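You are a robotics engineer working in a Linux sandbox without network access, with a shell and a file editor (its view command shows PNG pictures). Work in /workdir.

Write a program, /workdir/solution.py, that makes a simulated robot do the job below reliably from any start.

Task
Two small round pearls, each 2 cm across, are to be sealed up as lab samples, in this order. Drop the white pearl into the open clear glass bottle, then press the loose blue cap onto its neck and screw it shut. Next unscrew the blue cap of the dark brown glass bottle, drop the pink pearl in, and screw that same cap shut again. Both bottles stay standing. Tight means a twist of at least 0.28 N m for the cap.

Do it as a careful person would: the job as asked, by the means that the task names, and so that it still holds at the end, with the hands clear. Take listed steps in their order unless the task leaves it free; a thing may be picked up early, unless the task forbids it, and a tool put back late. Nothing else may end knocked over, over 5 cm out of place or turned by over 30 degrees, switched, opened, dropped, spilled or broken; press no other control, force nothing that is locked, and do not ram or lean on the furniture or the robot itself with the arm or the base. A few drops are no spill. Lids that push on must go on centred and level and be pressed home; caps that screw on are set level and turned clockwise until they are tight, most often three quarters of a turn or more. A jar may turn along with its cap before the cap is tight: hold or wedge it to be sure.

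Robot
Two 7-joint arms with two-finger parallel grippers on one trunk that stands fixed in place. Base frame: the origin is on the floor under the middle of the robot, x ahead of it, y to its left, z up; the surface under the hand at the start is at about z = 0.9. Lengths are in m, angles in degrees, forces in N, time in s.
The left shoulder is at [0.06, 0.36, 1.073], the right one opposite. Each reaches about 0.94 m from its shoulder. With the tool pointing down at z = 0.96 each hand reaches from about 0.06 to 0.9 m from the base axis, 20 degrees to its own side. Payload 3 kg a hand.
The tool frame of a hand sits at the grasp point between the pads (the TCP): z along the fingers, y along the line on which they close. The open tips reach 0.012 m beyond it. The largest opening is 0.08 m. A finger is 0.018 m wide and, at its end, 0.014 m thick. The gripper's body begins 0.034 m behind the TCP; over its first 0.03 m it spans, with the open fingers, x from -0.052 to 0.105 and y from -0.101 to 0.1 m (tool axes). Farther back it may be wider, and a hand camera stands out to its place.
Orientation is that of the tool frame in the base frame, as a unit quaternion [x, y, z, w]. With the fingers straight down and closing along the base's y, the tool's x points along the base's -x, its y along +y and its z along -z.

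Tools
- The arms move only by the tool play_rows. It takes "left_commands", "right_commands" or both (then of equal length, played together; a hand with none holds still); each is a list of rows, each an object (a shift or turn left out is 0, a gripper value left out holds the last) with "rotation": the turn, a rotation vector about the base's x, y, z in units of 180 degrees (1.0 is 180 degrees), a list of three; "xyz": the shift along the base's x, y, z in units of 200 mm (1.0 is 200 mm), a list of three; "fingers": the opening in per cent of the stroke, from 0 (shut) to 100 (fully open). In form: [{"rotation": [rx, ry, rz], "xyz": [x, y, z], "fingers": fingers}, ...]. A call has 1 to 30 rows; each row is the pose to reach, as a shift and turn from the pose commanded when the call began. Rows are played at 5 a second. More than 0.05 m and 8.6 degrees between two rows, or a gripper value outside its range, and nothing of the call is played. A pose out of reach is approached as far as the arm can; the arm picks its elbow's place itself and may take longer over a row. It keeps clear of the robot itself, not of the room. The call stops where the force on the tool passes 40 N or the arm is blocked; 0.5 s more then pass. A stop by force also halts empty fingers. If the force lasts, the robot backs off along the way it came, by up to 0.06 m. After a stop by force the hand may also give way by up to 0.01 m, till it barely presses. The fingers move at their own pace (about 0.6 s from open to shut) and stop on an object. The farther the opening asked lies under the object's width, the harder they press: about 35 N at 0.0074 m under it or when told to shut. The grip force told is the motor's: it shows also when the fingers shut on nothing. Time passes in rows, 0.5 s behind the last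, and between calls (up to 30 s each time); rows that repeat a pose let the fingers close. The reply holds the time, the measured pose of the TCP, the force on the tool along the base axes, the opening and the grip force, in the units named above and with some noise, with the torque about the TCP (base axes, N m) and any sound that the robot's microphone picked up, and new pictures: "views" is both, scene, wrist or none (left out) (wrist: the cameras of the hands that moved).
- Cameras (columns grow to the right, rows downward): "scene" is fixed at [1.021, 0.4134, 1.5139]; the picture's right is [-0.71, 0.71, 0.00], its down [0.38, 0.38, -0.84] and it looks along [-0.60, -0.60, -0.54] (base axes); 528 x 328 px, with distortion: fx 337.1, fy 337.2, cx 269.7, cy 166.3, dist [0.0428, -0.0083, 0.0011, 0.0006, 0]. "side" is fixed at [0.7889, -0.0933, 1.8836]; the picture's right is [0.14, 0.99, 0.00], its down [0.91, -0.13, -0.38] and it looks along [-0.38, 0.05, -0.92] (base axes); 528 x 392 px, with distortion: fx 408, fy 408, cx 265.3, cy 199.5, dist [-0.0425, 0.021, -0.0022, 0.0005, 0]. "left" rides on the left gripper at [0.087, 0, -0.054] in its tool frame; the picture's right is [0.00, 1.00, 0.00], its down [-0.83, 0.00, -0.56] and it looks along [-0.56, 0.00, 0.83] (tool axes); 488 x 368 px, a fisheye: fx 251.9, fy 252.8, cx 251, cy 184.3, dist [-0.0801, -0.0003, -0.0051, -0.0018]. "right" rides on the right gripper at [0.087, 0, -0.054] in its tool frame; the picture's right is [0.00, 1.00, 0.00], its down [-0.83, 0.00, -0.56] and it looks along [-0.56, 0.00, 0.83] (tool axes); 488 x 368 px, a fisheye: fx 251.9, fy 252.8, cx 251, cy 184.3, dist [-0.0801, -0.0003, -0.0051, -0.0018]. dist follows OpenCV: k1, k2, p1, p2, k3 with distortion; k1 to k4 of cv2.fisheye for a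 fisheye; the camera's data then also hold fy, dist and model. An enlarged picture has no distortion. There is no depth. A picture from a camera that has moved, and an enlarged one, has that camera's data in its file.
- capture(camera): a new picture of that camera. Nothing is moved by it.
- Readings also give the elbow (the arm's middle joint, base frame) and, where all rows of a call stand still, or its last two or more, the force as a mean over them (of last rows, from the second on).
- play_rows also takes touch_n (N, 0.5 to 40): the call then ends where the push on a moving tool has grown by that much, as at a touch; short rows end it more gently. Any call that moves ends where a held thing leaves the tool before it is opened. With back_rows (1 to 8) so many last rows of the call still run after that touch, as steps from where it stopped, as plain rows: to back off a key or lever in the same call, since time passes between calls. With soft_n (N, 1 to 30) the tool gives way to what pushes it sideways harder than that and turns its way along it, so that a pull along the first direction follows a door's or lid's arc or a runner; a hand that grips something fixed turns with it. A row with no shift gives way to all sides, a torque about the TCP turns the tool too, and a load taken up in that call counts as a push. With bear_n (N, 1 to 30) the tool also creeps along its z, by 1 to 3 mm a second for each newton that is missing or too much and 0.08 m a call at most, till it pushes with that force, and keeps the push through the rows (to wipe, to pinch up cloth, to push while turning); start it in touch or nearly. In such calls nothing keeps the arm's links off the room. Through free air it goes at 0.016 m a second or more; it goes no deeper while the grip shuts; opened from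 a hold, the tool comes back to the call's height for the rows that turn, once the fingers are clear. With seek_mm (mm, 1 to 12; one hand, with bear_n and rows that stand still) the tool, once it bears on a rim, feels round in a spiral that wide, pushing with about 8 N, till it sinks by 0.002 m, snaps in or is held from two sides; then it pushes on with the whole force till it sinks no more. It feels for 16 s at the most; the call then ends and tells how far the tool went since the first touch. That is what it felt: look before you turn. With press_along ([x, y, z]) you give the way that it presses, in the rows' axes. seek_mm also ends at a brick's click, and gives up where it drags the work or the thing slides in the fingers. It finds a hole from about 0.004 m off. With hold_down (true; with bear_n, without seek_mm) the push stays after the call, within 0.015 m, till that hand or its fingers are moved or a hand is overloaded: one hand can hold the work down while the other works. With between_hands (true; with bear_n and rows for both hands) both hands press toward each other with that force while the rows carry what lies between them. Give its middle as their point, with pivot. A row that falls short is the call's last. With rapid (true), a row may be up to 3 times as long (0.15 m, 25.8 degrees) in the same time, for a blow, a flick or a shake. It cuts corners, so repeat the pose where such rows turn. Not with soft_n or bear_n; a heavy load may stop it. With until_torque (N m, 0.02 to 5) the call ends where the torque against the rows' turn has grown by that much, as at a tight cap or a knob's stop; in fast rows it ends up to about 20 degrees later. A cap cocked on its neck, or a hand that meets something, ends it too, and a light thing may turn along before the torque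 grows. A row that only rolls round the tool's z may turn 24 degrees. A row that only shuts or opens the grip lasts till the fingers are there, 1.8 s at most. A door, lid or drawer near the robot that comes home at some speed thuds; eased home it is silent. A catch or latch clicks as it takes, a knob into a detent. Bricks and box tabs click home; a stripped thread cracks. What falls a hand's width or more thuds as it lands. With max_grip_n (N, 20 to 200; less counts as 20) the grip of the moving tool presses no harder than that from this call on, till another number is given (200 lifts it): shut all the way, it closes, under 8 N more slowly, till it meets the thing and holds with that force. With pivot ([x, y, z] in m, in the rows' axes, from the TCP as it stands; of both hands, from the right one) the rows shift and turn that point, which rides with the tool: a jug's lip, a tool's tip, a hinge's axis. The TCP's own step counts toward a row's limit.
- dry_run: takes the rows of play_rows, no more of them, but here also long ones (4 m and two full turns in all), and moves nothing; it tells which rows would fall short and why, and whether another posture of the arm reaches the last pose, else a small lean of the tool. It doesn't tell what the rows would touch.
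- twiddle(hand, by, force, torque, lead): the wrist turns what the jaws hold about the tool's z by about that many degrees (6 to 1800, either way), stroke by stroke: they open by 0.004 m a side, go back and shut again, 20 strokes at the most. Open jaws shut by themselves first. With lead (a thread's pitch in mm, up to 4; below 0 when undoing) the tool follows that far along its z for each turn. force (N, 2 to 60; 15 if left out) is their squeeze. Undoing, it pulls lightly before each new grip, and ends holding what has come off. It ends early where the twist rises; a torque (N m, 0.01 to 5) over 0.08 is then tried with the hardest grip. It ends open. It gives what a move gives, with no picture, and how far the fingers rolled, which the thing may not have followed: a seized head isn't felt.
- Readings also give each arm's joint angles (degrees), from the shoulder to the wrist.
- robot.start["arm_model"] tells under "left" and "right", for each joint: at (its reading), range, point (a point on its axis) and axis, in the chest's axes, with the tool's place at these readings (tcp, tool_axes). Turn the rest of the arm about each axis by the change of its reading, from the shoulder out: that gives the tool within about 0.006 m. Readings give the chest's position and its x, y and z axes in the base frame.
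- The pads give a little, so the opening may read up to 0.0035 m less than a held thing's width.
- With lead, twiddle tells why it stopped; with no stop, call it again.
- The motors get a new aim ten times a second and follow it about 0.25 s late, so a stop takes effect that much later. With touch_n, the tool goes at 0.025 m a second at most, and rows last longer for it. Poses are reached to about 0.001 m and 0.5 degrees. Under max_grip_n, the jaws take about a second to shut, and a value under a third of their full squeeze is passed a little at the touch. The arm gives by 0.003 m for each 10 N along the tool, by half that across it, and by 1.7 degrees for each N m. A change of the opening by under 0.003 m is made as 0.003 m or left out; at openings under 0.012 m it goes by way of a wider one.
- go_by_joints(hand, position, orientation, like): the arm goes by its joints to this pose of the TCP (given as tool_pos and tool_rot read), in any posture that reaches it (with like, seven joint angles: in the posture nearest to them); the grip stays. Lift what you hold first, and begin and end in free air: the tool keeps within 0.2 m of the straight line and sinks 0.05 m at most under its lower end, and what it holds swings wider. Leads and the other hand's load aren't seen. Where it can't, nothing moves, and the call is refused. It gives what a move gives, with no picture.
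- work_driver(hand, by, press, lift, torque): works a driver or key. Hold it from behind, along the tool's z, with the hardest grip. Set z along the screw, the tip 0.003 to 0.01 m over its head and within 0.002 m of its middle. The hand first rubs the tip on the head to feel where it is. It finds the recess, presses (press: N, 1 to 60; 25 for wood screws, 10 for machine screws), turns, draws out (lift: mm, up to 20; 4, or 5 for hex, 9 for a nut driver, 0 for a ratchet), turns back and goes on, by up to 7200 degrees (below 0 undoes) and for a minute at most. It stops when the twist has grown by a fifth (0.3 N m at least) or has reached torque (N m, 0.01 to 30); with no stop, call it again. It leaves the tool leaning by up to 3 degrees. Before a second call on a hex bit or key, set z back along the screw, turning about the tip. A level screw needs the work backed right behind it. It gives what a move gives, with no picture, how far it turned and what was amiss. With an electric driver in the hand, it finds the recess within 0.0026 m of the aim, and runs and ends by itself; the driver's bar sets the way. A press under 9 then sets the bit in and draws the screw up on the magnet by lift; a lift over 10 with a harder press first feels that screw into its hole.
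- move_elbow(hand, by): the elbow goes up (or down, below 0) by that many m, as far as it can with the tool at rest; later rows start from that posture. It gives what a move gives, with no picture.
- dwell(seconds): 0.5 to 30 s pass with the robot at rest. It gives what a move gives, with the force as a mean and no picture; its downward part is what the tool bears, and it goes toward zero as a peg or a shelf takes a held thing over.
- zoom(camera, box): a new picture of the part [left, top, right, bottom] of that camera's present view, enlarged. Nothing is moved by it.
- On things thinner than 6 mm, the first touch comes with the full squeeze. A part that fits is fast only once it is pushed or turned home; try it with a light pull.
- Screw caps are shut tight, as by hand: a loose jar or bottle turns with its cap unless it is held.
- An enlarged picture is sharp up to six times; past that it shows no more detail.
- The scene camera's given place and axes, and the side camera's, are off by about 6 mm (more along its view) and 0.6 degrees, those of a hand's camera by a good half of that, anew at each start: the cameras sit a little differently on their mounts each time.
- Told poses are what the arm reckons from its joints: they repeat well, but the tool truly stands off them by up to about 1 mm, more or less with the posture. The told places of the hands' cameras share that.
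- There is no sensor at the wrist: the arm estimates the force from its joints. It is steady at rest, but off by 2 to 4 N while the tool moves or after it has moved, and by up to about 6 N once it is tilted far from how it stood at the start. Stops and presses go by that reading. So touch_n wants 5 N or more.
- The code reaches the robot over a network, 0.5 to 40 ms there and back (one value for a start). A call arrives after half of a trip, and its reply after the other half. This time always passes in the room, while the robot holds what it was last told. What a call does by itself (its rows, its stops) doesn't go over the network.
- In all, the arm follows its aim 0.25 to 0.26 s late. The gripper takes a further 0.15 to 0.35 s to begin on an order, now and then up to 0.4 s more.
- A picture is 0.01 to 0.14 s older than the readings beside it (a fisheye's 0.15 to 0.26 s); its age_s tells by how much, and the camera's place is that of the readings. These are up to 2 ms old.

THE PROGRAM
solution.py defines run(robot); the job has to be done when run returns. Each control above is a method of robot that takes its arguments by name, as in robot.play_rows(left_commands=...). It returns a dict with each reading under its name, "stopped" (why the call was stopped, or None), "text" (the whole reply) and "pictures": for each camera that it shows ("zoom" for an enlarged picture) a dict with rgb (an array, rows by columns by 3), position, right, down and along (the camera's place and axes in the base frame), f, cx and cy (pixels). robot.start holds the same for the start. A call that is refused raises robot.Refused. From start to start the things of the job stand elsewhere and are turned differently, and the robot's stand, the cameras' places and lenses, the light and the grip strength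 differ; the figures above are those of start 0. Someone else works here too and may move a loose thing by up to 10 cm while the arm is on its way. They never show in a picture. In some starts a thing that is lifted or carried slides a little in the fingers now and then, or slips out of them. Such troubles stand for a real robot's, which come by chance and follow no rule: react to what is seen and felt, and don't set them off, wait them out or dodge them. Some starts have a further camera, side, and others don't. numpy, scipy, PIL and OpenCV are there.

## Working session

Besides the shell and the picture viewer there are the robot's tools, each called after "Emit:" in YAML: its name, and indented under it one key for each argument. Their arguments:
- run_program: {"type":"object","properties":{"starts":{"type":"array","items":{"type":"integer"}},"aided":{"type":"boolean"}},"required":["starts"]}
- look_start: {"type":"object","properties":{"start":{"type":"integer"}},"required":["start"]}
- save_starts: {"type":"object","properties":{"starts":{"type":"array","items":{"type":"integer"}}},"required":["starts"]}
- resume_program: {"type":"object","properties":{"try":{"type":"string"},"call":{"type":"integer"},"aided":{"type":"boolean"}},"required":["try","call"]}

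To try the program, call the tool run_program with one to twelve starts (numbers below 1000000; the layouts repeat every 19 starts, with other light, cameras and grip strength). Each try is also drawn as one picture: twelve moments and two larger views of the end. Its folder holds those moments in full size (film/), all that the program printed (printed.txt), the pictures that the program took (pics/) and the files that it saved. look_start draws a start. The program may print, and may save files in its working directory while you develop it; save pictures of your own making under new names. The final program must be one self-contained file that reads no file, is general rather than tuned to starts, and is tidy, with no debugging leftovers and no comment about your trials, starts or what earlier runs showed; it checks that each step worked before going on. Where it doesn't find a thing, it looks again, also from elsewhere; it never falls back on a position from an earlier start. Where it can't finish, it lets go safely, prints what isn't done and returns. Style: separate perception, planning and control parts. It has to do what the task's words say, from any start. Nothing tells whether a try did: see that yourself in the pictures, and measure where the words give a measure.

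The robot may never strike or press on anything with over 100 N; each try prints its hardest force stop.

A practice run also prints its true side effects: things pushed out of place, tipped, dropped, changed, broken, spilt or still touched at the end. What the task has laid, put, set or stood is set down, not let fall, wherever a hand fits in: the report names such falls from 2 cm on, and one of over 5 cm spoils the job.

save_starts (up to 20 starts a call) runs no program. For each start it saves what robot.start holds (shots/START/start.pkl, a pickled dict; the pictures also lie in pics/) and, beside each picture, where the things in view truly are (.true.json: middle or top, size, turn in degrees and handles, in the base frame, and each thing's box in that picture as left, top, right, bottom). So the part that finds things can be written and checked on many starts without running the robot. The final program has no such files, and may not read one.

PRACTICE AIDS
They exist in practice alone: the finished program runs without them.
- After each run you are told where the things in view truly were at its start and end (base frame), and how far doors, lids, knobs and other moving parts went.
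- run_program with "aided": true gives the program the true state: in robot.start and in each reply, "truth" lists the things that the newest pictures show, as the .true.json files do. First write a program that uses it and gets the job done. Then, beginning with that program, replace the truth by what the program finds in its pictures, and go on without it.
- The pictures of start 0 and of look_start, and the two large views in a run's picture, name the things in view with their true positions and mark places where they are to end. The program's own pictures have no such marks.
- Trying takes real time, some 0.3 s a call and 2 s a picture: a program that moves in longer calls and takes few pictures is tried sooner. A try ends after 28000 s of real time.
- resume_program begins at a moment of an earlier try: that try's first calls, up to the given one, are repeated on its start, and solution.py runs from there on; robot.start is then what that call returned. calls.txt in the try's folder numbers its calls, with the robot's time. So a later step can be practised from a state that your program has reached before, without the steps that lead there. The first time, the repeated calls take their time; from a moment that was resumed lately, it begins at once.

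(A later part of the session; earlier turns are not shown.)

```bash
cd /workdir; cat src/a_head.py src/b_perception.py
```

```text
"""Seal a white and a pink pearl in two screw-cap bottles, with a two-armed robot.

Perception  finds the things in the hand cameras' pictures and maps the free part of the table.
Planning    picks hand poses and arm postures that keep clear of everything on the table.
Control     moves a hand, grips, presses, turns and takes pictures.
The job     puts these together, checks each step and tries again after a mishap.

Lengths are in m, angles in degrees, forces in N and torques in N m, all in the base frame.
"""
from dataclasses import dataclass, field, replace
from functools import lru_cache
from itertools import chain, product

import cv2
import numpy as np
from scipy.optimize import least_squares
from scipy.spatial.distance import cdist
from scipy.spatial.transform import Rotation

TABLE = 0.9
BOTTLE_RADIUS = 0.035
BOTTLE_SHOULDER = TABLE + 0.1
BOTTLE_TOP = TABLE + 0.136
MOUTH_RADII = (0.0155, 0.0185)
CAP_RADIUS = 0.0233
CAP_HEIGHT = 0.0258
CAP_SHUT = TABLE + 0.129  # height of the middle of a cap that is screwed home
THREAD_PITCH = 0.0035
PEARL_RADIUS = 0.0111
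PEARL_HEIGHT = 0.0125

SIDES = ("left", "right")
UP = np.array([0.0, 0.0, 1.0])


class Mishap(Exception):
    """A step did not go as it should; the job may look again and retry it."""


def unit(v):
    v = np.asarray(v, float)
    return v / np.linalg.norm(v, axis=-1, keepdims=True)


def turn(axis, degrees):
    """Rotation matrix about a unit axis; a stack of them for an array of angles."""
    x, y, z = axis
    k = np.array([[0, -z, y], [z, 0, -x], [-y, x, 0]])
    a = np.radians(degrees)[..., None, None]
    return np.eye(3) + np.sin(a) * k + (1 - np.cos(a)) * (k @ k)


def apply(rot, v):
    return np.einsum("...ij,...j->...i", rot, v)


def at_height(xy, z):
    return np.array([xy[0], xy[1], z], float)


def apart(a, b):
    """Level distance between two places."""
    return float(np.hypot(a[0] - b[0], a[1] - b[1]))


def circle(radius, z=0.0, count=120):
    a = np.linspace(0, 2 * np.pi, count, endpoint=False)
    return np.c_[radius * np.cos(a), radius * np.sin(a), np.full(count, z)]


# ---------------------------------------------------------------------------------------------- perception

class Grid:
    """Square cells on a level plane; rows run along x and columns along y."""

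    def __init__(self, low, high, step):
        self.low, self.step = np.array(low, float), step
        self.xy = np.stack(np.meshgrid(*(np.arange(a, b, step) for a, b in zip(low, high)), indexing="ij"), -1)

    def points(self, z):
        return np.dstack([self.xy, np.full(self.xy.shape[:2], z)])

    def near(self, place, radius):
        return np.linalg.norm(self.xy - place[:2], axis=-1) < radius

    def read(self, values, points):
        """The values of the cells that these points lie over."""
        index = np.rint((points[..., :2] - self.low) / self.step).astype(int)
        index = np.clip(index, 0, np.array(values.shape) - 1)
        return values[index[..., 0], index[..., 1]]


WORK_AREA = Grid((0.3, -0.8), (1.1, 0.8), 0.002)
WOOD = np.float32([215, 185, 144])  # the table top's colour in a well balanced picture
LEAST_CLUTTER = 0.0003  # area of the smallest patch that is taken for a thing rather than for a shadow's edge


class View:
    """A hand camera's picture (fisheye or enlarged), corrected for that camera's mount and colour cast."""

    def __init__(self, picture, mount, gain=1):
        self.picture = picture
        self.rgb = np.minimum(np.asarray(picture["rgb"], np.float32) * gain, 255)
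        told = np.array([picture[axis] for axis in ("right", "down", "along")], float)
        self.origin = np.asarray(picture["position"], float) + mount[:3] @ told
        self.axes = Rotation.from_rotvec(mount[3:]).as_matrix() @ told

    def project(self, points):
        x, y, z = np.moveaxis((points - self.origin) @ self.axes.T, -1, 0)
        p = self.picture
        if p.get("model") == "fisheye":
            radius = np.hypot(x, y) + 1e-9
            angle = np.minimum(np.arctan2(radius, z), np.pi / 2)
            scale = angle * (1 + sum(k * angle ** (2 * i + 2) for i, k in enumerate(p["dist"]))) / radius
        else:
            scale = 1 / np.maximum(z, 1e-6)
        return np.stack([p["cx"] + p["f"] * scale * x, p["cy"] + p.get("fy", p["f"]) * scale * y], -1)

    def shows(self, points):
        uv = self.project(points)
        ahead = unit(points - self.origin) @ self.axes[2] > np.cos(np.radians(65))
        return ahead & ((uv > 0) & (uv < np.array(self.rgb.shape[1::-1]) - 1)).all(-1)

    def colours(self, points):
        """The colours seen at an array (rows by columns) of points."""
        return sample(self.rgb, self.project(points))

    def on_level(self, point, z):
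        """Where the line of sight through a point meets a height."""
        return self.origin + (point - self.origin) * (z - self.origin[2]) / (point[2] - self.origin[2])

    def pixel_size(self, point):
        return np.linalg.norm(point - self.origin) / self.picture["f"]


def sample(image, uv):
    return cv2.remap(image, uv.astype(np.float32), None, cv2.INTER_LINEAR, borderMode=cv2.BORDER_REPLICATE)


def blur(image, sigma):
    return cv2.GaussianBlur(image.astype(np.float32), (0, 0), sigma)


def around(image, radius):
    """For each pixel, the values on a circle round it (along the first axis)."""
    shifts = [np.float32([[1, 0, -y], [0, 1, -x]]) for x, y, _ in circle(radius, count=24)]
    return np.array([cv2.warpAffine(image, shift, image.shape[::-1], borderMode=cv2.BORDER_REPLICATE)
                     for shift in shifts])


def tone(rgb):
    return np.log(np.asarray(rgb, np.float32) + 8)


def hue(tones):
    """Blue over green and red over green; shade changes neither."""
    return tones[..., [2, 0]] - tones[..., [1]]


def white_balance(view):
    """The gain for each colour that makes the near part of the table look like `WOOD` in this view."""
    points = Grid((0.55, -0.45), (0.75, 0.45), 0.004).points(TABLE)
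    return WOOD / np.maximum(np.median(view.colours(points)[view.shows(points)], 0), 1)


def is_wood(rgb):
    blue, red = np.moveaxis(hue(tone(rgb)), -1, 0)
    return (blue < -0.12) & (blue > -0.5) & (red > 0.03) & (red < 0.3) & (rgb[..., 1] > 80)


def is_blue(rgb):
    blue, red = np.moveaxis(hue(tone(rgb)), -1, 0)
    return (blue > 0.28) & (red < -0.05) & (rgb[..., 2] - rgb[..., 0] > 30)


@dataclass
class Sighting:
    """The pose of a thing whose outline was fitted in a view."""
    view: View
    look: "Look"
    centre: np.ndarray  # by its direction and apparent size
    rot: np.ndarray
    share: float  # of the outline that matches the picture

    @property
    def rise(self):
        """How far it seems to be above the height at which it belongs."""
        return self.centre[2] - self.look.height_at(self.rot[:, 2])

    @property
    def place(self):
        """Where it is if it is at that height, or plainly sits loose above it; this is more exact than `centre`."""
        is_loose = self.rise > 0.6 * self.look.loose_rise and np.linalg.norm(self.centre - self.view.origin) < 0.3
        return self.view.on_level(self.centre, self.centre[2] - self.rise + is_loose * self.look.loose_rise)[:2]

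    def rings(self, radii, z=0.0):
        """The colours along circles about the thing's axis."""
        return self.view.colours(self.centre + np.array([circle(radius, z) for radius in radii]) @ self.rot.T)


class Look:
    """How a round thing shows in pictures.

    height     of its middle when it is upright
    size       radius of a ball that holds it
    outlines   convex point sets about its middle, each with the sign of `contrast` inside its outline
    likeness   rates each cell of a top-down picture, drawn at `height`, as the thing's middle
    contrast   a grey picture with an edge along the outlines
    """
    poses = [(np.eye(3), None)]  # how it may lie, each with the axis about which that is free
    upright_bonus = 0.0  # by this share of the outline the first of them is preferred
    loose_rise = 0.0  # how much higher it is where it sits loose
    roughness = 0.0005  # how far its edge may stray from the outlines
    ceilings = (np.inf,)  # a fit is tried with each; it begins by ignoring the edges above that value of `contrast`

    def height_at(self, axis):
        return self.height

    def confirms(self, seen):
        """Whether a sighting has the right colours."""
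        return True

    def axis(self, seen, before):
        """The direction from the thing's foot to its top, given what it was taken to be before."""
        return UP


class CapLook(Look):
    """A blue cylinder on a bottle. Its side, which mirrors the table, can be much less blue than its top."""
    height, size, loose_rise, ceilings = CAP_SHUT, 0.027, 0.0042, (np.inf, 22)
    outlines = [(np.vstack([circle(CAP_RADIUS, z) for z in (-CAP_HEIGHT / 2, CAP_HEIGHT / 2)]), 1)]
    least_likeness, least_edge, least_share = 0.2, 7, 0.6

    def likeness(self, flat, step):
        blue = is_blue(flat)
        return blur(blue, 0.014 / step) - blur(blue, 0.035 / step)

    def contrast(self, rgb):
        return rgb[..., 2] - rgb[..., :2].mean(-1)

    def confirms(self, seen):
        return is_blue(seen.rings([0.3 * CAP_RADIUS, 0.6 * CAP_RADIUS])).mean() > 0.6


class LooseCapLook(CapLook):
    """A blue cylinder on the table, on either end or on its side."""
    height, loose_rise = TABLE + CAP_HEIGHT / 2, 0.0
    poses = Look.poses + [(turn(UP, yaw) @ turn((0, 1, 0), 90), UP) for yaw in range(0, 180, 30)]

    def height_at(self, axis):
        return TABLE + abs(axis[2]) * CAP_HEIGHT / 2 + np.hypot(*axis[:2]) * CAP_RADIUS

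    def axis(self, seen, before):
        """The end that faces the camera is the opening if it shows a light rim round a dark inside."""
        line = seen.rot[:, 2]
        facing = line @ unit(seen.view.origin - seen.centre)
        if abs(facing) < 0.3:
            return line if line @ before > 0 else -line
        end = np.sign(facing)
        light = tone(seen.rings(CAP_RADIUS * np.array([0.75, 0.8, 0.9, 0.93, 0.96]), end * CAP_HEIGHT / 2))[..., 2]
        hollow = np.median(light[2:].max(0) - light[:2].mean(0)) > 0.15
        return line * (-end if hollow else end)


class MouthLook(Look):
    """The rim of an open glass bottle: a dark ring."""
    height, size = BOTTLE_TOP, 0.022
    outlines = [(circle(MOUTH_RADII[0]), 1), (circle(MOUTH_RADII[1]), -1)]
    least_likeness, least_edge, least_share = 0.4, 0.1, 0.5

    def likeness(self, flat, step):
        light = self.contrast(flat)
        inside, rim, outside = (around(light, (np.mean(MOUTH_RADII) + off) / step) for off in (-0.005, 0, 0.005))
        return np.clip((np.minimum(inside, outside) - rim) / 0.12, -0.4, 1).mean(0)

    def contrast(self, rgb):
        return tone(rgb[..., :2].mean(-1))


class PearlLook(Look):
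    """A small, flat, rounded thing of one pale tint, with bare wood round it. After a fall it may stand on edge."""
    height, size, roughness = TABLE + PEARL_HEIGHT / 2, 0.012, 0.0009
    outlines = [(np.vstack([circle(PEARL_RADIUS * np.cos(a), PEARL_HEIGHT / 2 * np.sin(a), 48)
                            for a in np.linspace(-1.2, 1.2, 13)]), 1)]
    poses, upright_bonus = LooseCapLook.poses, 0.2
    least_likeness, least_edge, least_share = 0.15, 0.04, 0.7

    def __init__(self, tint, least_light):
        self.tint, self.least_light = np.array(tint), least_light  # its hue and its green tone, less those of the wood

    def likeness(self, flat, step):
        wood = cv2.medianBlur(flat.astype(np.uint8), 2 * int(0.03 / step) + 1)
        change = tone(blur(flat, 0.001 / step)) - tone(wood)
        match = np.exp(-((hue(change) - self.tint) ** 2).sum(-1) / 0.1 ** 2) * (change[..., 1] > -0.2)
        other = np.linalg.norm(hue(change), axis=-1) > 0.1
        return blur(match, 0.004 / step) - 2 * np.maximum(blur(other, 0.016 / step) - 0.2, 0)

    def contrast(self, rgb):
        return tone(rgb) @ np.float32([-0.5, -0.5, 1])

    def height_at(self, axis):
        return self.height if axis[2] > 0.5 else TABLE + PEARL_RADIUS

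    def axis(self, seen, before):
        line = seen.rot[:, 2]
        return line if line[2] > 0.5 or line @ before > 0 else -line

    def confirms(self, seen):
        level = replace(seen, rot=np.eye(3))
        inside = level.rings(PEARL_RADIUS * np.array([0.2, 0.4, 0.6])).reshape(-1, 3)
        around = level.rings(PEARL_RADIUS * np.array([1.4, 1.8])).reshape(-1, 3)
        bare = is_wood(around)
        if bare.mean() < 0.6:
            return False
        change = np.median(tone(inside), 0) - np.median(tone(around[bare]), 0)
        return np.linalg.norm(hue(change) - self.tint) < 0.09 and change[1] > self.least_light


class BottledPearlLook(Look):
    """A pearl on a bottle's floor, flat or on edge, seen through the mouth. Its hue tells it from reflections there."""
    height, size, roughness = PearlLook.height + 0.005, PearlLook.size, 0.0012
    outlines, poses = PearlLook.outlines, PearlLook.poses
    least_likeness, least_share = 0.7, 0.8

    def __init__(self, weights, least_edge):
        self.weights, self.least_edge = np.float32(weights), least_edge

    def likeness(self, flat, step):
        tint = blur(self.contrast(flat), 0.6)
        inside, outside = (around(tint, part * PEARL_RADIUS / step) for part in (0.4, 1.15))
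        return blur(np.clip((inside - outside) / 0.02, -0.4, 1).mean(0), 1.0)

    def contrast(self, rgb):
        return tone(rgb) @ self.weights


WHITE_PEARL = PearlLook((0.2, -0.13), 0.03)
PINK_PEARL = PearlLook((0.27, 0.05), -0.2)
BOTTLED = {WHITE_PEARL: BottledPearlLook((-1, 0.5, 0.5), 0.01), PINK_PEARL: BottledPearlLook((1, -2, 1), 0.04)}
LOOSE_CAP = LooseCapLook()
CAPPED_BOTTLE = CapLook()
OPEN_BOTTLE = MouthLook()


def likely_places(views, look, grid=WORK_AREA, count=5):
    """The places most like the thing, best first; each with the views that show it there, the clearest first."""
    points = grid.points(look.height)
    maps = np.array([np.maximum(look.likeness(view.colours(points), grid.step), 0) * view.shows(points)
                     for view in views])
    total = maps.sum(0) * (maps.max(0) > look.least_likeness)
    found = []
    while len(found) < count and total.any():
        i, j = np.unravel_index(total.argmax(), total.shape)
        clearest = [views[k] for k in np.argsort(-maps[:, i, j]) if maps[k, i, j] > look.least_likeness]
        found.append((points[i, j], clearest))
        total[grid.near(points[i, j], 1.5 * look.size)] = 0
    return found


def edge_points(view, look, grey, centre, rot, reach):
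    """Follow the expected outlines and find the strongest edge within `reach` pixels across each piece of them.

    Gives the model points, the outward normals in the picture, and the edges' offsets along these normals.
    """
    normals = circle(1, count=72)[:, :2]
    offsets = np.arange(-reach - 1, reach + 2)
    pieces = []
    for shape, sign in look.outlines:
        model = shape[(view.project(centre + shape @ rot.T) @ normals.T).argmax(0)]
        uv = view.project(centre + model @ rot.T)
        profile = sign * sample(grey, uv[:, None] + offsets[:, None] * normals[:, None])
        drop = np.maximum(profile[:, :-2] - profile[:, 2:], 0)
        top = drop.argmax(1)[:, None]
        weight = drop ** 4 * (np.abs(np.arange(drop.shape[1]) - top) <= 2) + 1e-12
        edge = (uv * normals).sum(1) + weight @ offsets[1:-1] / weight.sum(1)
        clear = (drop.max(1) > look.least_edge) & view.shows(centre + model @ rot.T)
        pieces.append((model[clear], normals[clear], edge[clear]))
    return [np.concatenate(part) for part in zip(*pieces)]


def fit_outline(view, look, centre, rot, hinge=None, ceiling=np.inf):
    """Fit a thing's middle, and its turn about `hinge` if one is given. None if too little of the outline matches."""
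    grey = blur(look.contrast(view.rgb), 1.0)
    pixel = view.pixel_size(centre)
    whole = 72 * len(look.outlines)

    def pose(p):
        return centre + p[:3] / 1000, rot if hinge is None else turn(hinge, p[3]) @ rot

    def misfit(p):
        middle, axes = pose(p)
        return np.r_[(view.project(middle + model @ axes.T) * normals).sum(1) - edges, 0.01 * p]

    p = np.zeros(4)
    for part, most in ((0.3, ceiling), (0.15, ceiling), (0.06, np.inf), (0.03, np.inf)):
        reach = max(3, int(max(part * look.size, look.roughness) / pixel))
        model, normals, edges = edge_points(view, look, np.minimum(grey, most), *pose(p), reach)
        if len(edges) < whole * look.least_share:
            return None
        p = least_squares(misfit, p, loss="cauchy", f_scale=reach / 4).x
    share = np.sum(np.abs(misfit(p)[:len(edges)]) < max(1.2, look.roughness / pixel)) / whole
    return Sighting(view, look, *pose(p), share) if share >= look.least_share else None


def measure(view, look, expected, within):
    """Sight a thing in an enlarged view. None if it isn't near `expected`."""
    span = within + 0.04
    grid = Grid(expected[:2] - span, expected[:2] + span, 0.001)
    most_rise = 0.008 + 0.06 * (view.origin[2] - look.height)
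    for place, _ in likely_places([view], look, grid, count=3):
        if apart(place, expected) < within:
            fits = [fit_outline(view, look, view.on_level(place, look.height_at(rot[:, 2])), rot, hinge, ceiling)
                    for (rot, hinge), ceiling in product(look.poses, look.ceilings)]
            if fits := [seen for seen in fits if seen and abs(seen.rise) < most_rise and look.confirms(seen)]:
                return max(fits, key=lambda seen: (seen.share + look.upright_bonus * seen.rot[2, 2]
                                                   - 0.3 * abs(seen.rise) / most_rise))
    return None


def is_dark_glass(view, place):
    """Whether the wall of the bottle at this place is dark where it faces the camera."""
    wall = np.array([circle(0.9 * BOTTLE_RADIUS, z) for z in np.linspace(TABLE + 0.03, BOTTLE_SHOULDER, 6)])
    facing = wall[0, :, :2] @ (view.origin - place)[:2] > 0
    colours = view.colours(at_height(place, 0) + wall[:, facing])
    return np.mean(colours[..., 1] < 70) > 0.35


def calibrate(sightings):
    """The shift and turn of a hand camera's mount, from one thing of known height measured from several poses.

    The thing's place and a small error of its apparent size are fitted along. None if the sightings don't agree.
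    """
    height = sightings[0].look.height
    rays = [seen.view.axes @ (seen.centre - seen.view.origin) for seen in sightings]

    def misfit(p):
        errors = []
        for seen, ray in zip(sightings, rays):
            camera = View(seen.view.picture, p[:6])
            error = camera.axes @ (at_height(p[7:], height) - camera.origin) - ray * (1 + p[6])
            along = unit(ray) * (error @ unit(ray))
            errors.append((error - along) / 0.0003 + along / 0.0007)
        return np.r_[np.ravel(errors), p[:3] / 0.004, p[3:6] / np.radians(0.4), p[6] / 0.005]

    fit = least_squares(misfit, np.r_[np.zeros(7), sightings[0].centre[:2]], x_scale=0.001)
    return fit.x[:6] if np.abs(fit.fun).max() < 5 else None


def hidden_by(view, columns):
    """A mask over the work area: where upright columns (place, radius, top) hide the table in a view."""
    hidden = np.zeros(WORK_AREA.xy.shape[:2], bool)
    for place, radius, top in columns:
        stretch = (top - TABLE) / (view.origin[2] - top)
        shadow = stretch * (place - view.origin[:2])
        along = np.clip((WORK_AREA.xy - place) @ shadow / (shadow @ shadow + 1e-9), 0, 1)
        across = np.linalg.norm(WORK_AREA.xy - place - along[..., None] * shadow, axis=-1)
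        hidden |= across < radius * (1 + along * stretch) + 0.015
    return hidden


def without_specks(mask):
    _, labels, stats, _ = cv2.connectedComponentsWithStats(mask.astype(np.uint8))
    return mask & (stats[labels, cv2.CC_STAT_AREA] * WORK_AREA.step ** 2 > LEAST_CLUTTER)


def map_table(views):
    """Masks over the work area: the bare table top, and the table top with all that lies on it."""
    points = WORK_AREA.points(TABLE)
    bare = np.zeros(points.shape[:2], bool)
    for view in views:
        flat = blur(view.colours(points), 1.0)
        wooden = view.shows(points) & is_wood(flat)
        if wooden.any():
            change = tone(flat) - np.median(tone(flat[wooden]), 0)
            spotty = np.abs(tone(flat) - tone(cv2.medianBlur(flat.astype(np.uint8), 21))).max(-1) > 0.09
            bare |= wooden & ~spotty & (np.linalg.norm(hue(change), axis=-1) < 0.12) & (change[..., 1] > -0.45)
    bare = cv2.morphologyEx(bare.astype(np.uint8), cv2.MORPH_OPEN, np.ones((7, 7), np.uint8))
    top = np.zeros_like(bare)
    regions = cv2.findContours(bare, cv2.RETR_EXTERNAL, cv2.CHAIN_APPROX_SIMPLE)[0]
    if regions:
        cv2.fillConvexPoly(top, cv2.convexHull(max(regions, key=cv2.contourArea)), 1)
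    return bare > 0, cv2.erode(top, np.ones((13, 13), np.uint8)) > 0
```

```bash
cd /workdir; cat src/c_planning.py
```

```text
# ------------------------------------------------------------------------------------------------ planning

FULLY_OPEN = 0.08
OVER_BOTTLES = BOTTLE_TOP + 0.08  # TCP height at which a hand and its load pass over the bottles
CLUTTER_TOP = TABLE + 0.03
EASY_REACH = 0.72  # level distance from a shoulder
BETWEEN_ARMS = np.array([0.61, 0.0])  # the place that both arms reach best
HOLD_HEIGHT = TABLE + 0.058
TWIST_HEIGHT = CAP_SHUT + 0.011  # the cap's upper edge stays well within the pads, where it can't catch on them
LOOKOUTS = ((0.5, 0.25, 180), (0.62, 0.1, 110), (0.62, 0.1, 250))  # ahead of a shoulder, inward of it, camera's side
TILT_RANGE = (-25, 55)  # of a hand that holds a cap on the table
CAP_IN_HAND = np.array([0, 0, 0.007])  # where a cap's middle is meant to be, in the tool frame
HALF_STROKE = 35  # a hand on the cap can turn this far either way without meeting the holding hand's camera


def angle_about(axis, a, b):
    sine = np.cross(a, b) @ axis
    cosine = (a * b).sum(-1) - (a @ axis) * (b @ axis)
    return np.degrees(np.arctan2(sine, cosine))


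def two_turns(outer, inner, a, b):
    """Angles about two axes that take direction a to b: both solutions stacked, NaN where there is none."""
    a, b = np.broadcast_arrays(unit(a), unit(b))
    cos = outer @ inner
    normal = np.cross(outer, inner)
    alpha = (b @ outer - cos * (a @ inner)) / (1 - cos ** 2)
    beta = (a @ inner - cos * (b @ outer)) / (1 - cos ** 2)
    rest = (1 - alpha ** 2 - beta ** 2 - 2 * alpha * beta * cos) / (normal @ normal)
    gamma = np.sqrt(np.where(rest >= 0, rest, np.nan))[:, None]
    flat = alpha[:, None] * outer + beta[:, None] * inner
    between = np.concatenate([flat + gamma * normal, flat - gamma * normal])
    return angle_about(outer, between, np.tile(b, (2, 1))), angle_about(inner, np.tile(a, (2, 1)), between)


def spaced(a, b, step):
    """Evenly spaced values from a to b, at most `step` apart in each coordinate."""
    return np.linspace(a, b, int(np.ceil(np.abs(np.subtract(b, a)).max() / step)) + 1)


def pointing(azimuth, tilt=0):
    """Tool axes with the camera out toward `azimuth` and the fingers down, or tilted up that way (90 is level)."""
    return turn(UP, azimuth + 180) @ turn((0, 1, 0), 180 + tilt)


def azimuth_of(direction):
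    return np.degrees(np.arctan2(direction[1], direction[0]))


class Arm:
    """Kinematics of one arm, and balls that cover its links."""

    def __init__(self, start, side):
        model = start["arm_model"][side]
        axes, origin = np.array(start["chest axes"], float), np.array(start["chest position"], float)
        self.side = side
        self.at = np.array(model["at"], float)
        self.low, self.high = np.array(model["range"], float).T
        self.point = origin + np.array(model["point"]) @ axes
        self.axis = unit(np.array(model["axis"]) @ axes)
        self.tcp = origin + np.array(model["tcp"]) @ axes
        self.rot = Rotation.from_matrix((np.array(model["tool_axes"]) @ axes).T).as_matrix()
        self.shoulder = self.point[0]
        self.link, self.centres, self.radii = self._cover()
        parked = self.postures(self.shoulder + (0.42, 0.1 * self.shoulder[1], 0.25), pointing(180))
        self.rest = parked[np.abs(parked[:, [0, 2, 4]]).sum(1).argmin()]

    def _cover(self):
        shoulder, bend, elbow, wrist = self.point[[0, 2, 3, 4]]
        fore = self.axis[4] * np.sign(self.axis[4] @ (wrist - elbow))
        out, z = self.axis[5] * np.sign(self.axis[0] @ UP), self.rot[:, 2]
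        rods = [(2, shoulder, 0.25 * shoulder + 0.75 * bend, 0.06),
                (2, 0.25 * shoulder + 0.75 * bend, elbow, 0.065),
                (3, elbow - 0.055 * self.axis[3], elbow + 0.055 * self.axis[3], 0.06),
                (3, elbow, wrist - 0.3 * fore, 0.065),
                (4, wrist - 0.3 * fore, wrist - 0.22 * fore, 0.058),
                (4, wrist - 0.2 * fore + 0.03 * out, wrist - 0.1 * fore + 0.08 * out, 0.045),
                (4, wrist - 0.1 * fore + 0.085 * out, wrist + 0.085 * out, 0.042),
                (4, wrist + 0.075 * out, wrist + 0.04 * out, 0.058),
                (5, wrist + 0.02 * out, wrist - 0.005 * out, 0.055),
                (5, wrist, self.tcp - 0.21 * z, 0.05),
                (5, self.tcp - 0.25 * z, self.tcp - 0.14 * z, 0.047)]
        balls = [(link, centre, radius) for link, a, b, radius in rods for centre in spaced(a, b, 0.6 * radius)]
        return map(np.array, zip(*balls))

    def links(self, q):
        """Turn and shift of each link from where the model has it, for an array of postures."""
        q = np.atleast_2d(q)
        rot, shift = np.tile(np.eye(3), (len(q), 1, 1)), np.zeros((len(q), 3))
        rots, shifts = [], []
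        for k in range(7):
            step = turn(self.axis[k], q[:, k] - self.at[k])
            shift = shift + apply(rot, self.point[k] - step @ self.point[k])
            rot = rot @ step
            rots.append(rot)
            shifts.append(shift)
        return np.stack(rots, 1), np.stack(shifts, 1)

    def tool(self, q):
        rots, shifts = self.links(q)
        return rots[:, 6] @ self.tcp + shifts[:, 6], rots[:, 6] @ self.rot

    def body(self, q):
        rots, shifts = self.links(q)
        return apply(rots[:, self.link], self.centres) + shifts[:, self.link]

    def slack(self, q, swing=0):
        """Degrees to the nearest joint limit or to a straight elbow, with the last joint swinging either way."""
        play = np.minimum(q - self.low, self.high - q)
        play[..., 6] -= swing
        return np.minimum(play.min(-1), q[..., 3] - 27)

    def postures(self, pos, rot):
        """The postures that reach a pose, one set for every few degrees of the last joint."""
        shoulder, elbow, wrist, flange = self.point[[0, 3, 4, 6]]
        axis = self.axis
        d7 = np.arange(self.low[6], self.high[6], 2.0) - self.at[6]
        whole = rot @ self.rot.T
        r6 = whole @ turn(axis[6], -d7)
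        moved = pos + whole @ (flange - self.tcp) + r6 @ (wrist - flange)
        upper, lower = np.linalg.norm(shoulder - elbow), np.linalg.norm(wrist - elbow)
        cos = (upper ** 2 + lower ** 2 - ((moved - shoulder) ** 2).sum(1)) / (2 * upper * lower)
        d7, r6, moved, cos = (values[np.abs(cos) < 1] for values in (d7, r6, moved, cos))
        folded = angle_about(axis[3], wrist - elbow, shoulder - elbow)
        d4 = folded - np.sign(folded) * np.degrees(np.arccos(cos))
        r4 = turn(axis[3], d4)
        from_forearm = apply(r4.swapaxes(1, 2), shoulder - elbow) + elbow - wrist
        d5, d6 = two_turns(axis[4], axis[5], apply(r6.swapaxes(1, 2), shoulder - moved), from_forearm)
        r3 = np.tile(r6, (2, 1, 1)) @ (np.tile(r4, (2, 1, 1)) @ turn(axis[4], d5) @ turn(axis[5], d6)).swapaxes(1, 2)
        d1, d2 = two_turns(axis[0], axis[1], axis[2], r3 @ axis[2])
        rest = (turn(axis[0], d1) @ turn(axis[1], d2)).swapaxes(1, 2) @ np.tile(r3, (2, 1, 1))
        d3 = angle_about(axis[2], axis[1], rest @ axis[1])
        q = self.at + np.c_[d1, d2, d3, np.tile(d4, 4), np.tile(d5, 2), np.tile(d6, 2), np.tile(d7, 4)]
        q = (q - self.low) % 360 + self.low
        return q[self.slack(q) > 0]


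def hand_boxes(opening):
    """Boxes (low and high corner, in tool axes) that cover a hand: four for the body, four for the fingers."""
    body = [((-0.022, -0.103, -0.07), (0.022, 0.103, -0.035)),
            ((-0.036, -0.103, -0.142), (0.036, 0.103, -0.07)),
            ((-0.052, -0.017, -0.086), (-0.022, 0.017, -0.045)),
            ((0.036, -0.013, -0.095), (0.111, 0.013, -0.05))]
    fingers = [((-0.009, way * opening / 2, back), (0.009, way * (opening / 2 + thick), back + 0.024))
               for way in (-1, 1) for back, thick in ((-0.012, 0.016), (-0.036, 0.026))]
    return np.sort(np.array(body + fingers), axis=1)


@lru_cache
def hand_points(opening):
    """Points on the surface of the hand's body, and of its fingers."""
    groups = []
    for low, high in hand_boxes(opening):
        points = np.array(list(product(*(spaced(a, b, 0.015) for a, b in zip(low, high)))))
        groups.append(points[(np.isclose(points, low) | np.isclose(points, high)).any(1)])
    return np.vstack(groups[:4]), np.vstack(groups[4:])


def corner_gap(across, up):
    """Distance from an upright column, given the distances from its side and from its top."""
    return np.hypot(np.maximum(across, 0), np.maximum(up, 0)) + np.minimum(np.maximum(across, up), 0)


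def distance_from(mask):
    return cv2.distanceTransform((~mask).astype(np.uint8), cv2.DIST_L2, 5) * WORK_AREA.step


@dataclass
class Room:
    """What one arm has to keep clear of."""
    from_clutter: np.ndarray  # level distance, over the work area
    columns: list  # (place, radius, top) of the known things
    other: Arm
    other_posture: np.ndarray
    failed_ways: list  # others are preferred to these, so that a retry doesn't meet the same trouble

    def gaps(self, points, radius):
        """Least distances of each set of balls from the table, the things on it, the other arm and its hand."""
        z = points[..., 2]
        things = corner_gap(WORK_AREA.read(self.from_clutter, points) - 0.003, z - CLUTTER_TOP)
        for place, size, top in self.columns:
            across = np.linalg.norm(points[..., :2] - place[:2], axis=-1) - size
            things = np.minimum(things, corner_gap(across, z - top) - 0.003)
        balls = cdist(points.reshape(-1, 3), self.other.body(self.other_posture)[0]) - self.other.radii
        arm = balls.min(1).reshape(z.shape) - 0.015
        hand = np.full(z.shape, np.inf)
        near = arm < 0.2
        pos, rot = (part[0] for part in self.other.tool(self.other_posture))
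        local, boxes = ((points[near] - pos) @ rot)[:, None], hand_boxes(FULLY_OPEN)
        outside = np.maximum(np.maximum(boxes[:, 0] - local, local - boxes[:, 1]), 0)
        hand[near] = np.linalg.norm(outside, axis=-1).min(1) - 0.001
        return np.stack([(gap - radius).min(-1) for gap in (z - TABLE, things, arm, hand)], -1)

    def hand_gaps(self, pos, rot, opening):
        """Gaps of the hand's body and fingers at each of some poses."""
        return np.concatenate([self.gaps(pos[:, None] + points @ rot.swapaxes(-1, -2), margin)
                               for points, margin in zip(hand_points(opening), (0.003, 0))], -1)

    def arm_gaps(self, arm, q):
        return self.gaps(arm.body(q), arm.radii + 0.005)


@dataclass(eq=False)
class Thing:
    name: str
    look: Look
    width: float
    dark_glass: bool = None  # bottles only
    on_table: bool = True  # it belongs to the things that should show on the table
    place: np.ndarray = None  # where it was last seen there
    axis: np.ndarray = field(default_factory=UP.copy)  # and how it lay

    @property
    def is_bottle(self):
        return self.dark_glass is not None

    @property
    def is_upright(self):
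        return self.axis[2] > 0.5

    @property
    def centre(self):
        return at_height(self.place, self.look.height_at(self.axis))

    def note(self, seen):
        self.look, self.place, self.axis = seen.look, seen.place, seen.look.axis(seen, self.axis)

    def lies_like(self, other):
        return apart(self.place, other.place) < 0.012 and self.axis @ other.axis > np.cos(np.radians(15))

    def columns(self):
        if self.is_bottle:
            return [(self.place, BOTTLE_RADIUS, BOTTLE_SHOULDER + 0.005), (self.place, CAP_RADIUS, BOTTLE_TOP + 0.011)]
        return [(self.place, self.width / 2, 2 * self.centre[2] - TABLE)]


@dataclass
class Grasp:
    """How a cap sits between the fingers, in the tool frame."""
    centre: np.ndarray
    axis: np.ndarray

    @property
    def tilt(self):
        """The hand's tilt at which the cap is upright."""
        return np.degrees(np.arctan2(self.axis[0], -self.axis[2]))


@dataclass
class Table:
    """What is known of the table: the things of the job, and level distances from all else and from its edge."""
    things: list
    from_clutter: np.ndarray
    from_edge: np.ndarray
    failed_ways: list = field(default_factory=list)

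    def lying_about(self, but=None):
        return [thing for thing in self.things if thing.on_table and thing.place is not None and thing is not but]

    def supposing(self, thing, place):
        """The table as it would be with a thing upright at another place, or taken away (None)."""
        return replace(self, things=[replace(t, place=place, axis=UP) if t is thing else t for t in self.things])

    def named(self, name):
        return next(thing for thing in self.things if thing.name == name)

    def is_taken(self, place, but):
        """Whether a bottle or a pearl other than this thing is known to be at a place."""
        return any(apart(thing.place, place) < thing.width / 2
                   for thing in self.lying_about(but) if thing.look is not LOOSE_CAP)

    def columns(self, but=None):
        return [column for thing in self.lying_about(but) for column in thing.columns()]

    def chart(self, views):
        """Map the clutter: all that covers the table top and isn't one of the things, or hidden behind them."""
        bare, top = map_table(views)
        hidden = [hidden_by(view, self.columns()) for view in views]
        bare |= np.all(hidden, 0) | np.any(hidden, 0) & (self.from_clutter > 0)
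        self.from_clutter, self.from_edge = distance_from(without_specks(top & ~bare)), distance_from(~top)

    def room(self, other, other_posture, but=None):
        return Room(self.from_clutter, self.columns(but), other, other_posture, self.failed_ways)

    def from_things(self, but=None):
        return np.min([np.linalg.norm(WORK_AREA.xy - thing.place, axis=-1) - thing.width / 2
                       for thing in self.lying_about(but)], 0)

    def free_spots(self, thing, near):
        """Places with bare table round them for this thing, the roomiest and nearest to `near` first."""
        room = np.min([self.from_clutter, self.from_edge, self.from_things(but=thing) - 0.03], 0)
        xy, room = WORK_AREA.xy[::15, ::15].reshape(-1, 2), room[::15, ::15].ravel()
        cost = np.linalg.norm(xy - near[:2], axis=1) - 3 * np.minimum(room, 0.1)
        return [xy[k] for k in np.argsort(cost) if room[k] > thing.width / 2 + 0.025]

    def in_free_line(self, thing, spots):
        """Those of the spots on the table to which a thing can go straight without meeting anything."""
        room = np.minimum(self.from_clutter, self.from_things(but=thing)) - thing.width / 2
        return [spot for spot in spots if (WORK_AREA.read(room, spaced(thing.place, spot, 0.01)[3:]) > 0.012).all()]


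def crowding(gaps):
    """A cost that grows as gaps shrink below three centimetres, and is endless where one closes."""
    cost = 2 * np.maximum(1 - gaps / 0.03, 0) ** 2 + 4 * np.maximum(1 - gaps / 0.006, 0) ** 2
    return np.where(gaps > 0, cost, np.inf).sum(-1)


@dataclass
class Way:
    """A hand's approach at one orientation: from the first stop, in free air, straight on through the others."""
    arm: Arm
    rot: np.ndarray
    stops: np.ndarray
    opening: float
    cost: float = 0.0
    swing: float = 0.0  # the hand is to turn this far either way at the last stop
    postures: np.ndarray = None

    def shifted(self, offset):
        return replace(self, stops=self.stops + at_height(offset, 0))

    def is_like(self, other):
        return (self.arm is other.arm and np.linalg.norm(self.stops[-1] - other.stops[-1]) < 0.02
                and np.abs(self.rot - other.rot).max() < 0.4)


def posture_chains(way):
    """Each posture at the way's first stop, with those that the arm passes from there by the least joint motion."""
    path = np.vstack([way.stops[:1]] + [spaced(a, b, 0.06)[1:] for a, b in zip(way.stops, way.stops[1:])])
    passed = []
    for pos in path:
        postures = way.arm.postures(pos, way.rot)
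        if not len(postures):
            return np.empty((0, len(path), 7))
        passed.append(postures[cdist(passed[-1], postures).argmin(1)] if passed else postures)
    chains = np.stack(passed, 1)
    return chains[np.abs(np.diff(chains, axis=1)).max((1, 2)) < 25]


def rated(way, room, limit=np.inf):
    """The way with its best postures and its full cost. None if it can't be gone, or only above the limit."""
    arm, chains = way.arm, posture_chains(way)
    slack = arm.slack(chains, way.swing).min(1)
    strain = np.abs(chains[:, 0] - arm.rest) @ [1, 1, 1, 0.3, 0.6, 0.3, 0.2] / 100
    costs = way.cost + 3 * sum(map(way.is_like, room.failed_ways))
    costs = costs + np.where(slack > 4, strain + 3 * np.maximum(1 - slack / 25, 0) ** 2, np.inf)
    if not (costs < limit).any():
        return None
    path = np.vstack([spaced(a, b, 0.03) for a, b in zip(way.stops, way.stops[1:])])
    swings = turn(UP, spaced(-way.swing, way.swing, 20)) @ way.rot
    costs += crowding(np.minimum(room.hand_gaps(path, way.rot, way.opening).min(0),
                                 room.hand_gaps(way.stops[-1:], swings, way.opening).min(0)))
    best = [k for k in np.argsort(costs)[:60:2] if costs[k] < limit]
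    if not best:
        return None
    gaps = room.arm_gaps(arm, chains[best].reshape(-1, 7)).reshape(len(best), chains.shape[1], -1)
    costs = costs[best] + crowding(gaps.min(1))
    return replace(way, cost=costs.min(), postures=chains[best[costs.argmin()]]) if costs.min() < limit else None


def cheapest(ways, room, count=1):
    """Up to `count` ways that can be gone, the cheapest first."""
    found = []
    for way in sorted(ways, key=lambda w: w.cost):
        limit = found[-1].cost if len(found) == count else np.inf
        if way.cost < limit and (way := rated(way, room, limit)):
            found = sorted(found + [way], key=lambda w: w.cost)[:count]
    return found


def from_above(arm, rot, stops, opening, cost=0.0, swing=0.0, height=OVER_BOTTLES):
    """Ways down through these stops: from straight above them, and from nearer to the shoulder."""
    top = at_height(stops[0], height)
    inward = unit((arm.shoulder - top) * (1, 1, 0))
    return [Way(arm, rot, np.array([top + pull * inward, *stops]), opening, cost + 20 * pull, swing)
            for pull in (0, 0.04)]


def fingers_over(point, azimuth, tilt, lift):
    """The pose that has the middle of the pads' lowest corner region on a point, and the tips `lift` under it."""
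    rot = pointing(azimuth, tilt)
    lean = np.radians(tilt)
    across = -0.011 * np.sin(lean)
    lowest = 0.012 * np.cos(lean) + 0.009 * abs(np.sin(lean))
    along = (lowest - lift + across * np.sin(lean)) / np.cos(lean)
    return point - rot @ (across, 0, along), rot


def pearl_ways(arm, centre, opening, pause):
    """Ways that bring the pads' ends to a pearl's middle, upright or, to reach farther, leaning."""
    ways = []
    for azimuth, tilt in product(range(0, 360, 15), (0, 15, -15, 30, 45)):
        pos, rot = fingers_over(centre, azimuth, tilt, 0.004)
        ways += from_above(arm, rot, [pos + pause * UP, pos], opening, cost=abs(tilt) / 12)
    return ways


def cap_ways(arm, centre, rot, in_hand=CAP_IN_HAND, cost=0.0):
    pos = centre - rot @ in_hand
    return from_above(arm, rot, [pos + 0.055 * UP, pos], 0.066, cost)


def pick_ways(arm, thing):
    """Ways to take a pearl or a cap from the table; a fallen cap so that the hand can then tilt it toward upright."""
    if thing.look is not LOOSE_CAP:
        return pearl_ways(arm, thing.centre, 0.04, pause=0.04)
    if abs(thing.axis[2]) < 0.5:
        options = product((azimuth_of(thing.axis), azimuth_of(-thing.axis)), range(TILT_RANGE[0], 50, 10))
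    else:
        options = product(range(0, 360, 15), [0] if thing.is_upright else [TILT_RANGE[0], TILT_RANGE[0] + 10])
    ways = []
    for rot in (pointing(*option) for option in options):
        tilt = Grasp(CAP_IN_HAND, thing.axis @ rot).tilt
        lean_left = abs(tilt - np.clip(tilt, *TILT_RANGE))
        ways += cap_ways(arm, thing.centre, rot, cost=max(lean_left - 25, 0) / 2)
    return ways


def put_ways(arm, thing, spot, grasp):
    """Ways to set a pearl or a cap on the table; the cap as near to upright as the hand can tilt."""
    if thing.look is not LOOSE_CAP:
        return pearl_ways(arm, at_height(spot, thing.look.height), 0.04, pause=0.04)
    ways = []
    for azimuth, lean in product(range(0, 360, 15), (0, np.clip(grasp.tilt, -20, 20))):
        rot = pointing(azimuth, np.clip(grasp.tilt - lean, *TILT_RANGE))
        centre = at_height(spot, LOOSE_CAP.height_at(rot @ grasp.axis))
        ways += cap_ways(arm, centre, rot, grasp.centre, cost=abs(lean))
    return ways


def drop_ways(arm, place):
    """Ways that bring a pearl just over a bottle's mouth."""
    return pearl_ways(arm, at_height(place, BOTTLE_TOP + 0.009), 0.03, pause=0.016)


def peek_ways(arm, place, camera):
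    """Ways that have the camera, which is at this point of the tool frame, straight over a bottle's mouth."""
    ways = []
    for azimuth, tilt in product(range(0, 360, 30), (0, 15)):
        rot = pointing(azimuth, -tilt)
        pos = at_height(place - (rot @ camera)[:2], OVER_BOTTLES)
        ways.append(Way(arm, rot, np.array([pos, pos + 0.001 * UP]), FULLY_OPEN, tilt / 15))
    return ways


def lookout_way(arm, ahead, inward, azimuth):
    pos = arm.shoulder + (ahead, -inward * np.sign(arm.shoulder[1]), 0.17)
    return Way(arm, pointing(azimuth), np.array([pos, pos + 0.001 * UP]), FULLY_OPEN)


def calibration_ways(arm, place):
    """Ways to look at a bottle's top from two heights with the hand turned far either way: over it or short of it."""
    inward = unit(arm.shoulder[:2] - place)
    options = [(0, azimuth, swing, cost) for azimuth in range(0, 360, 30) for swing, cost in ((90, 0), (60, 1))]
    options += [(short, azimuth_of(inward), 90, 30 * short) for short in (0.05, 0.1, 0.15)]
    ways = []
    for short, azimuth, swing, cost in options:
        stops = [at_height(place + short * inward, BOTTLE_TOP + z) for z in (0.09, 0.04)]
        ways += from_above(arm, pointing(azimuth), stops, FULLY_OPEN, cost, swing, BOTTLE_TOP + 0.1)
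    return ways


def hold_ways(arm, place):
    """Ways that lower a level hand behind a bottle and then take it round the body."""
    ways = []
    for azimuth, (back, cost) in product(range(-135, 136, 5), ((0.035, 0), (0.015, 1))):
        rot = pointing(azimuth, 86)
        ahead = unit(rot[:, 2] * (1, 1, 0))
        pos = at_height(place, HOLD_HEIGHT) - 0.004 * ahead
        behind = pos - back * ahead
        stops = [at_height(pos - 0.035 * ahead, BOTTLE_TOP + 0.11), at_height(behind, BOTTLE_TOP + 0.03), behind, pos]
        ways.append(Way(arm, rot, np.array(stops), FULLY_OPEN, cost))
    return ways


def twist_ways(arm, place, hold_rot):
    """Ways down onto a held bottle's cap, with the camera away from the holding hand."""
    stops = [at_height(place, TWIST_HEIGHT + z) for z in (0.03, 0)]
    return from_above(arm, pointing(azimuth_of(hold_rot[:, 2])), stops, 0.06, swing=HALF_STROKE)


def carry_ways(arm, bottle, spot):
    """Ways that take a bottle by its cap or its neck and carry it, barely lifted, to another spot."""
    height = CAP_SHUT + (CAP_IN_HAND[2] if bottle.look is CAPPED_BOTTLE else 0)
    stops = [at_height(bottle.place, CAP_SHUT + 0.037), at_height(bottle.place, height), at_height(spot, height)]
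    stops.append(at_height(spot, OVER_BOTTLES - 0.03))
    return [way for azimuth in range(0, 360, 15) for way in from_above(arm, pointing(azimuth), stops, 0.066)]


def least_costly(ways):
    return min(filter(None, ways), key=lambda way: way.cost, default=None)


def for_either_arm(table, arms, thing, ways):
    """The best of the ways to a thing that `ways` gives for either arm, with the other one parked; or None."""
    return least_costly(way for arm, other in (arms, arms[::-1])
                        for way in cheapest(ways(arm), table.room(other, other.rest, thing)))


def best_pick(table, arms, thing):
    return for_either_arm(table, arms, thing, lambda arm: pick_ways(arm, thing))


def best_carry(table, arms, bottle, spot):
    return for_either_arm(table, arms, bottle, lambda arm: carry_ways(arm, bottle, spot))


def work_cost(table, hold, worker, bottle):
    """What it costs the other arm to work a held bottle's top and to fetch a loose cap; endless if it can't."""
    tasks = [(twist_ways(worker, bottle.place, hold.rot), bottle)]
    tasks += [(pick_ways(worker, thing), thing) for thing in table.lying_about() if thing.look is LOOSE_CAP]
    cost = 0
    for ways, thing in tasks:
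        found = cheapest(ways, table.room(hold.arm, hold.postures[-1], thing))
        if not found:
            return np.inf
        cost += found[0].cost
    return cost


def plan_hold(table, holder, worker, bottle):
    """The best way for one arm to hold a bottle while the other works; None if there is none."""
    choices = []
    for way in cheapest(hold_ways(holder, bottle.place), table.room(worker, worker.rest, bottle), count=30):
        if (work := work_cost(table, way, worker, bottle)) < np.inf:
            choices.append(replace(way, cost=way.cost + work))
        if len(choices) == 4:
            break
    return least_costly(choices)


def best_hold(table, arms, bottle):
    """The better of the two arms' holds; None if neither has one."""
    return least_costly(plan_hold(table, *pair, bottle) for pair in (arms, arms[::-1]))


def spots_for(table, arm, thing, near):
    """Free spots within an arm's easy reach; of two that are as roomy, first the one more toward the other arm."""
    spots = table.free_spots(thing, (near[:2] + BETWEEN_ARMS) / 2)
    return [spot for spot in spots if apart(spot, arm.shoulder) < EASY_REACH][:100]


def handy_spots(spots, table, arms, bottle, cap):
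    """Those of the spots from which the cap can be fetched while this bottle is held."""
    holds = [(plan_hold(table.supposing(cap, None), *pair, bottle), pair[1]) for pair in (arms, arms[::-1])]
    for spot in spots:
        after = table.supposing(cap, spot)
        if any(hold and work_cost(after, hold, worker, bottle) < np.inf
               and rated(hold, after.room(worker, worker.rest, bottle)) for hold, worker in holds):
            yield spot


def plan_carry(table, arms, bottle, near, plan_next):
    """A way to carry a bottle to a free spot near a place, such that `plan_next` then finds a way on the table."""
    spots = [spot for spot in table.free_spots(bottle, near) if apart(spot, bottle.place) > 0.025]
    choices = []
    for spot in sorted(table.in_free_line(bottle, spots), key=lambda spot: apart(spot, near))[:36]:
        way = best_carry(table, arms, bottle, spot)
        if way and (then := plan_next(table.supposing(bottle, spot))):
            choices.append(replace(way, cost=way.cost + then.cost + 20 * apart(spot, bottle.place)))
        if len(choices) == 4:
            break
    return least_costly(choices)


def plan_carry_to_hold(table, arms, bottle, cap):
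    """A way to carry a bottle to where it can be held and worked; if need be, once the loose cap is moved too."""
    def hold(after):
        return best_hold(after, arms, after.named(bottle.name))

    near = (bottle.place + BETWEEN_ARMS) / 2
    way = plan_carry(table, arms, bottle, near, hold)
    if way is None and cap.on_table:
        way = plan_carry(table, arms, bottle, near, lambda after: hold(after.supposing(cap, None)))
    return way


def plan_carry_off(table, arms, bottles, thing):
    """A bottle and a way to carry it so far from a thing that this can be picked up, if need be after the other too."""
    nearer, farther = sorted(bottles, key=lambda bottle: apart(bottle.place, thing.place))
    for bottle, later in ((nearer, None), (farther, None), (nearer, farther), (farther, nearer)):
        def pick(after):
            return best_pick(after.supposing(later, None), arms, thing)

        near = bottle.place + 0.03 * unit(bottle.place - thing.place)
        if pick(table.supposing(bottle, None)) and (way := plan_carry(table, arms, bottle, near, pick)):
            return bottle, way
    return None


def plan_return(table, arms, bottle, home):
    """A way to carry a bottle back to where it stood, or if need be to a spot a little short of that."""
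    spots = [home + short * unit(bottle.place - home) for short in (0, 0.01, 0.02, 0.03)]
    ways = (best_carry(table, arms, bottle, spot) for spot in table.in_free_line(bottle, spots))
    return next(filter(None, ways), None)


def route(arm, room, start, goal, opening):
    """Postures that take the arm from start to goal by its joints, clear of the room. None if none is found."""
    def raised(q, degrees):
        return q - np.array([0, degrees, 0, 0, 0, 0, 0])

    def gaps(q):
        return np.c_[room.hand_gaps(*arm.tool(q), opening), room.arm_gaps(arm, q)].min(0)

    middle = (start + goal) / 2
    detours = [[]]
    for degrees in (8, 16, 30):
        detours += [[raised(middle, degrees)], [raised(start, degrees), raised(goal, degrees)]]
    detours += [[arm.rest], [raised(start, 20), arm.rest, raised(goal, 20)]]
    scatter = np.random.default_rng(0).normal(size=(200, 7)) * np.linspace(8, 30, 200)[:, None]
    detours += [[via] for via in raised(middle, 10) + scatter if arm.slack(via) > 3]

    wanted = np.minimum(gaps(np.array([start, goal])) - 0.003, 0.03)
    best, least_lack = None, 0.02
    for detour in detours:
        legs = list(zip([start] + detour, detour + [goal]))
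        path = np.vstack([spaced(a, b, 4) for a, b in legs])
        left = gaps(path)
        lack = (wanted - left).max()
        if lack < least_lack and (left > np.minimum(wanted, 0.005)).all() and arm.slack(path[1:]).min() > 0:
            best, least_lack = legs, lack
        if least_lack <= 0:
            break
    return best and [a + (b - a) * t for a, b in best
                     for t in spaced(0, 1, 60 / max(60, np.abs(b - a)[:6].max()))[1:]]
```

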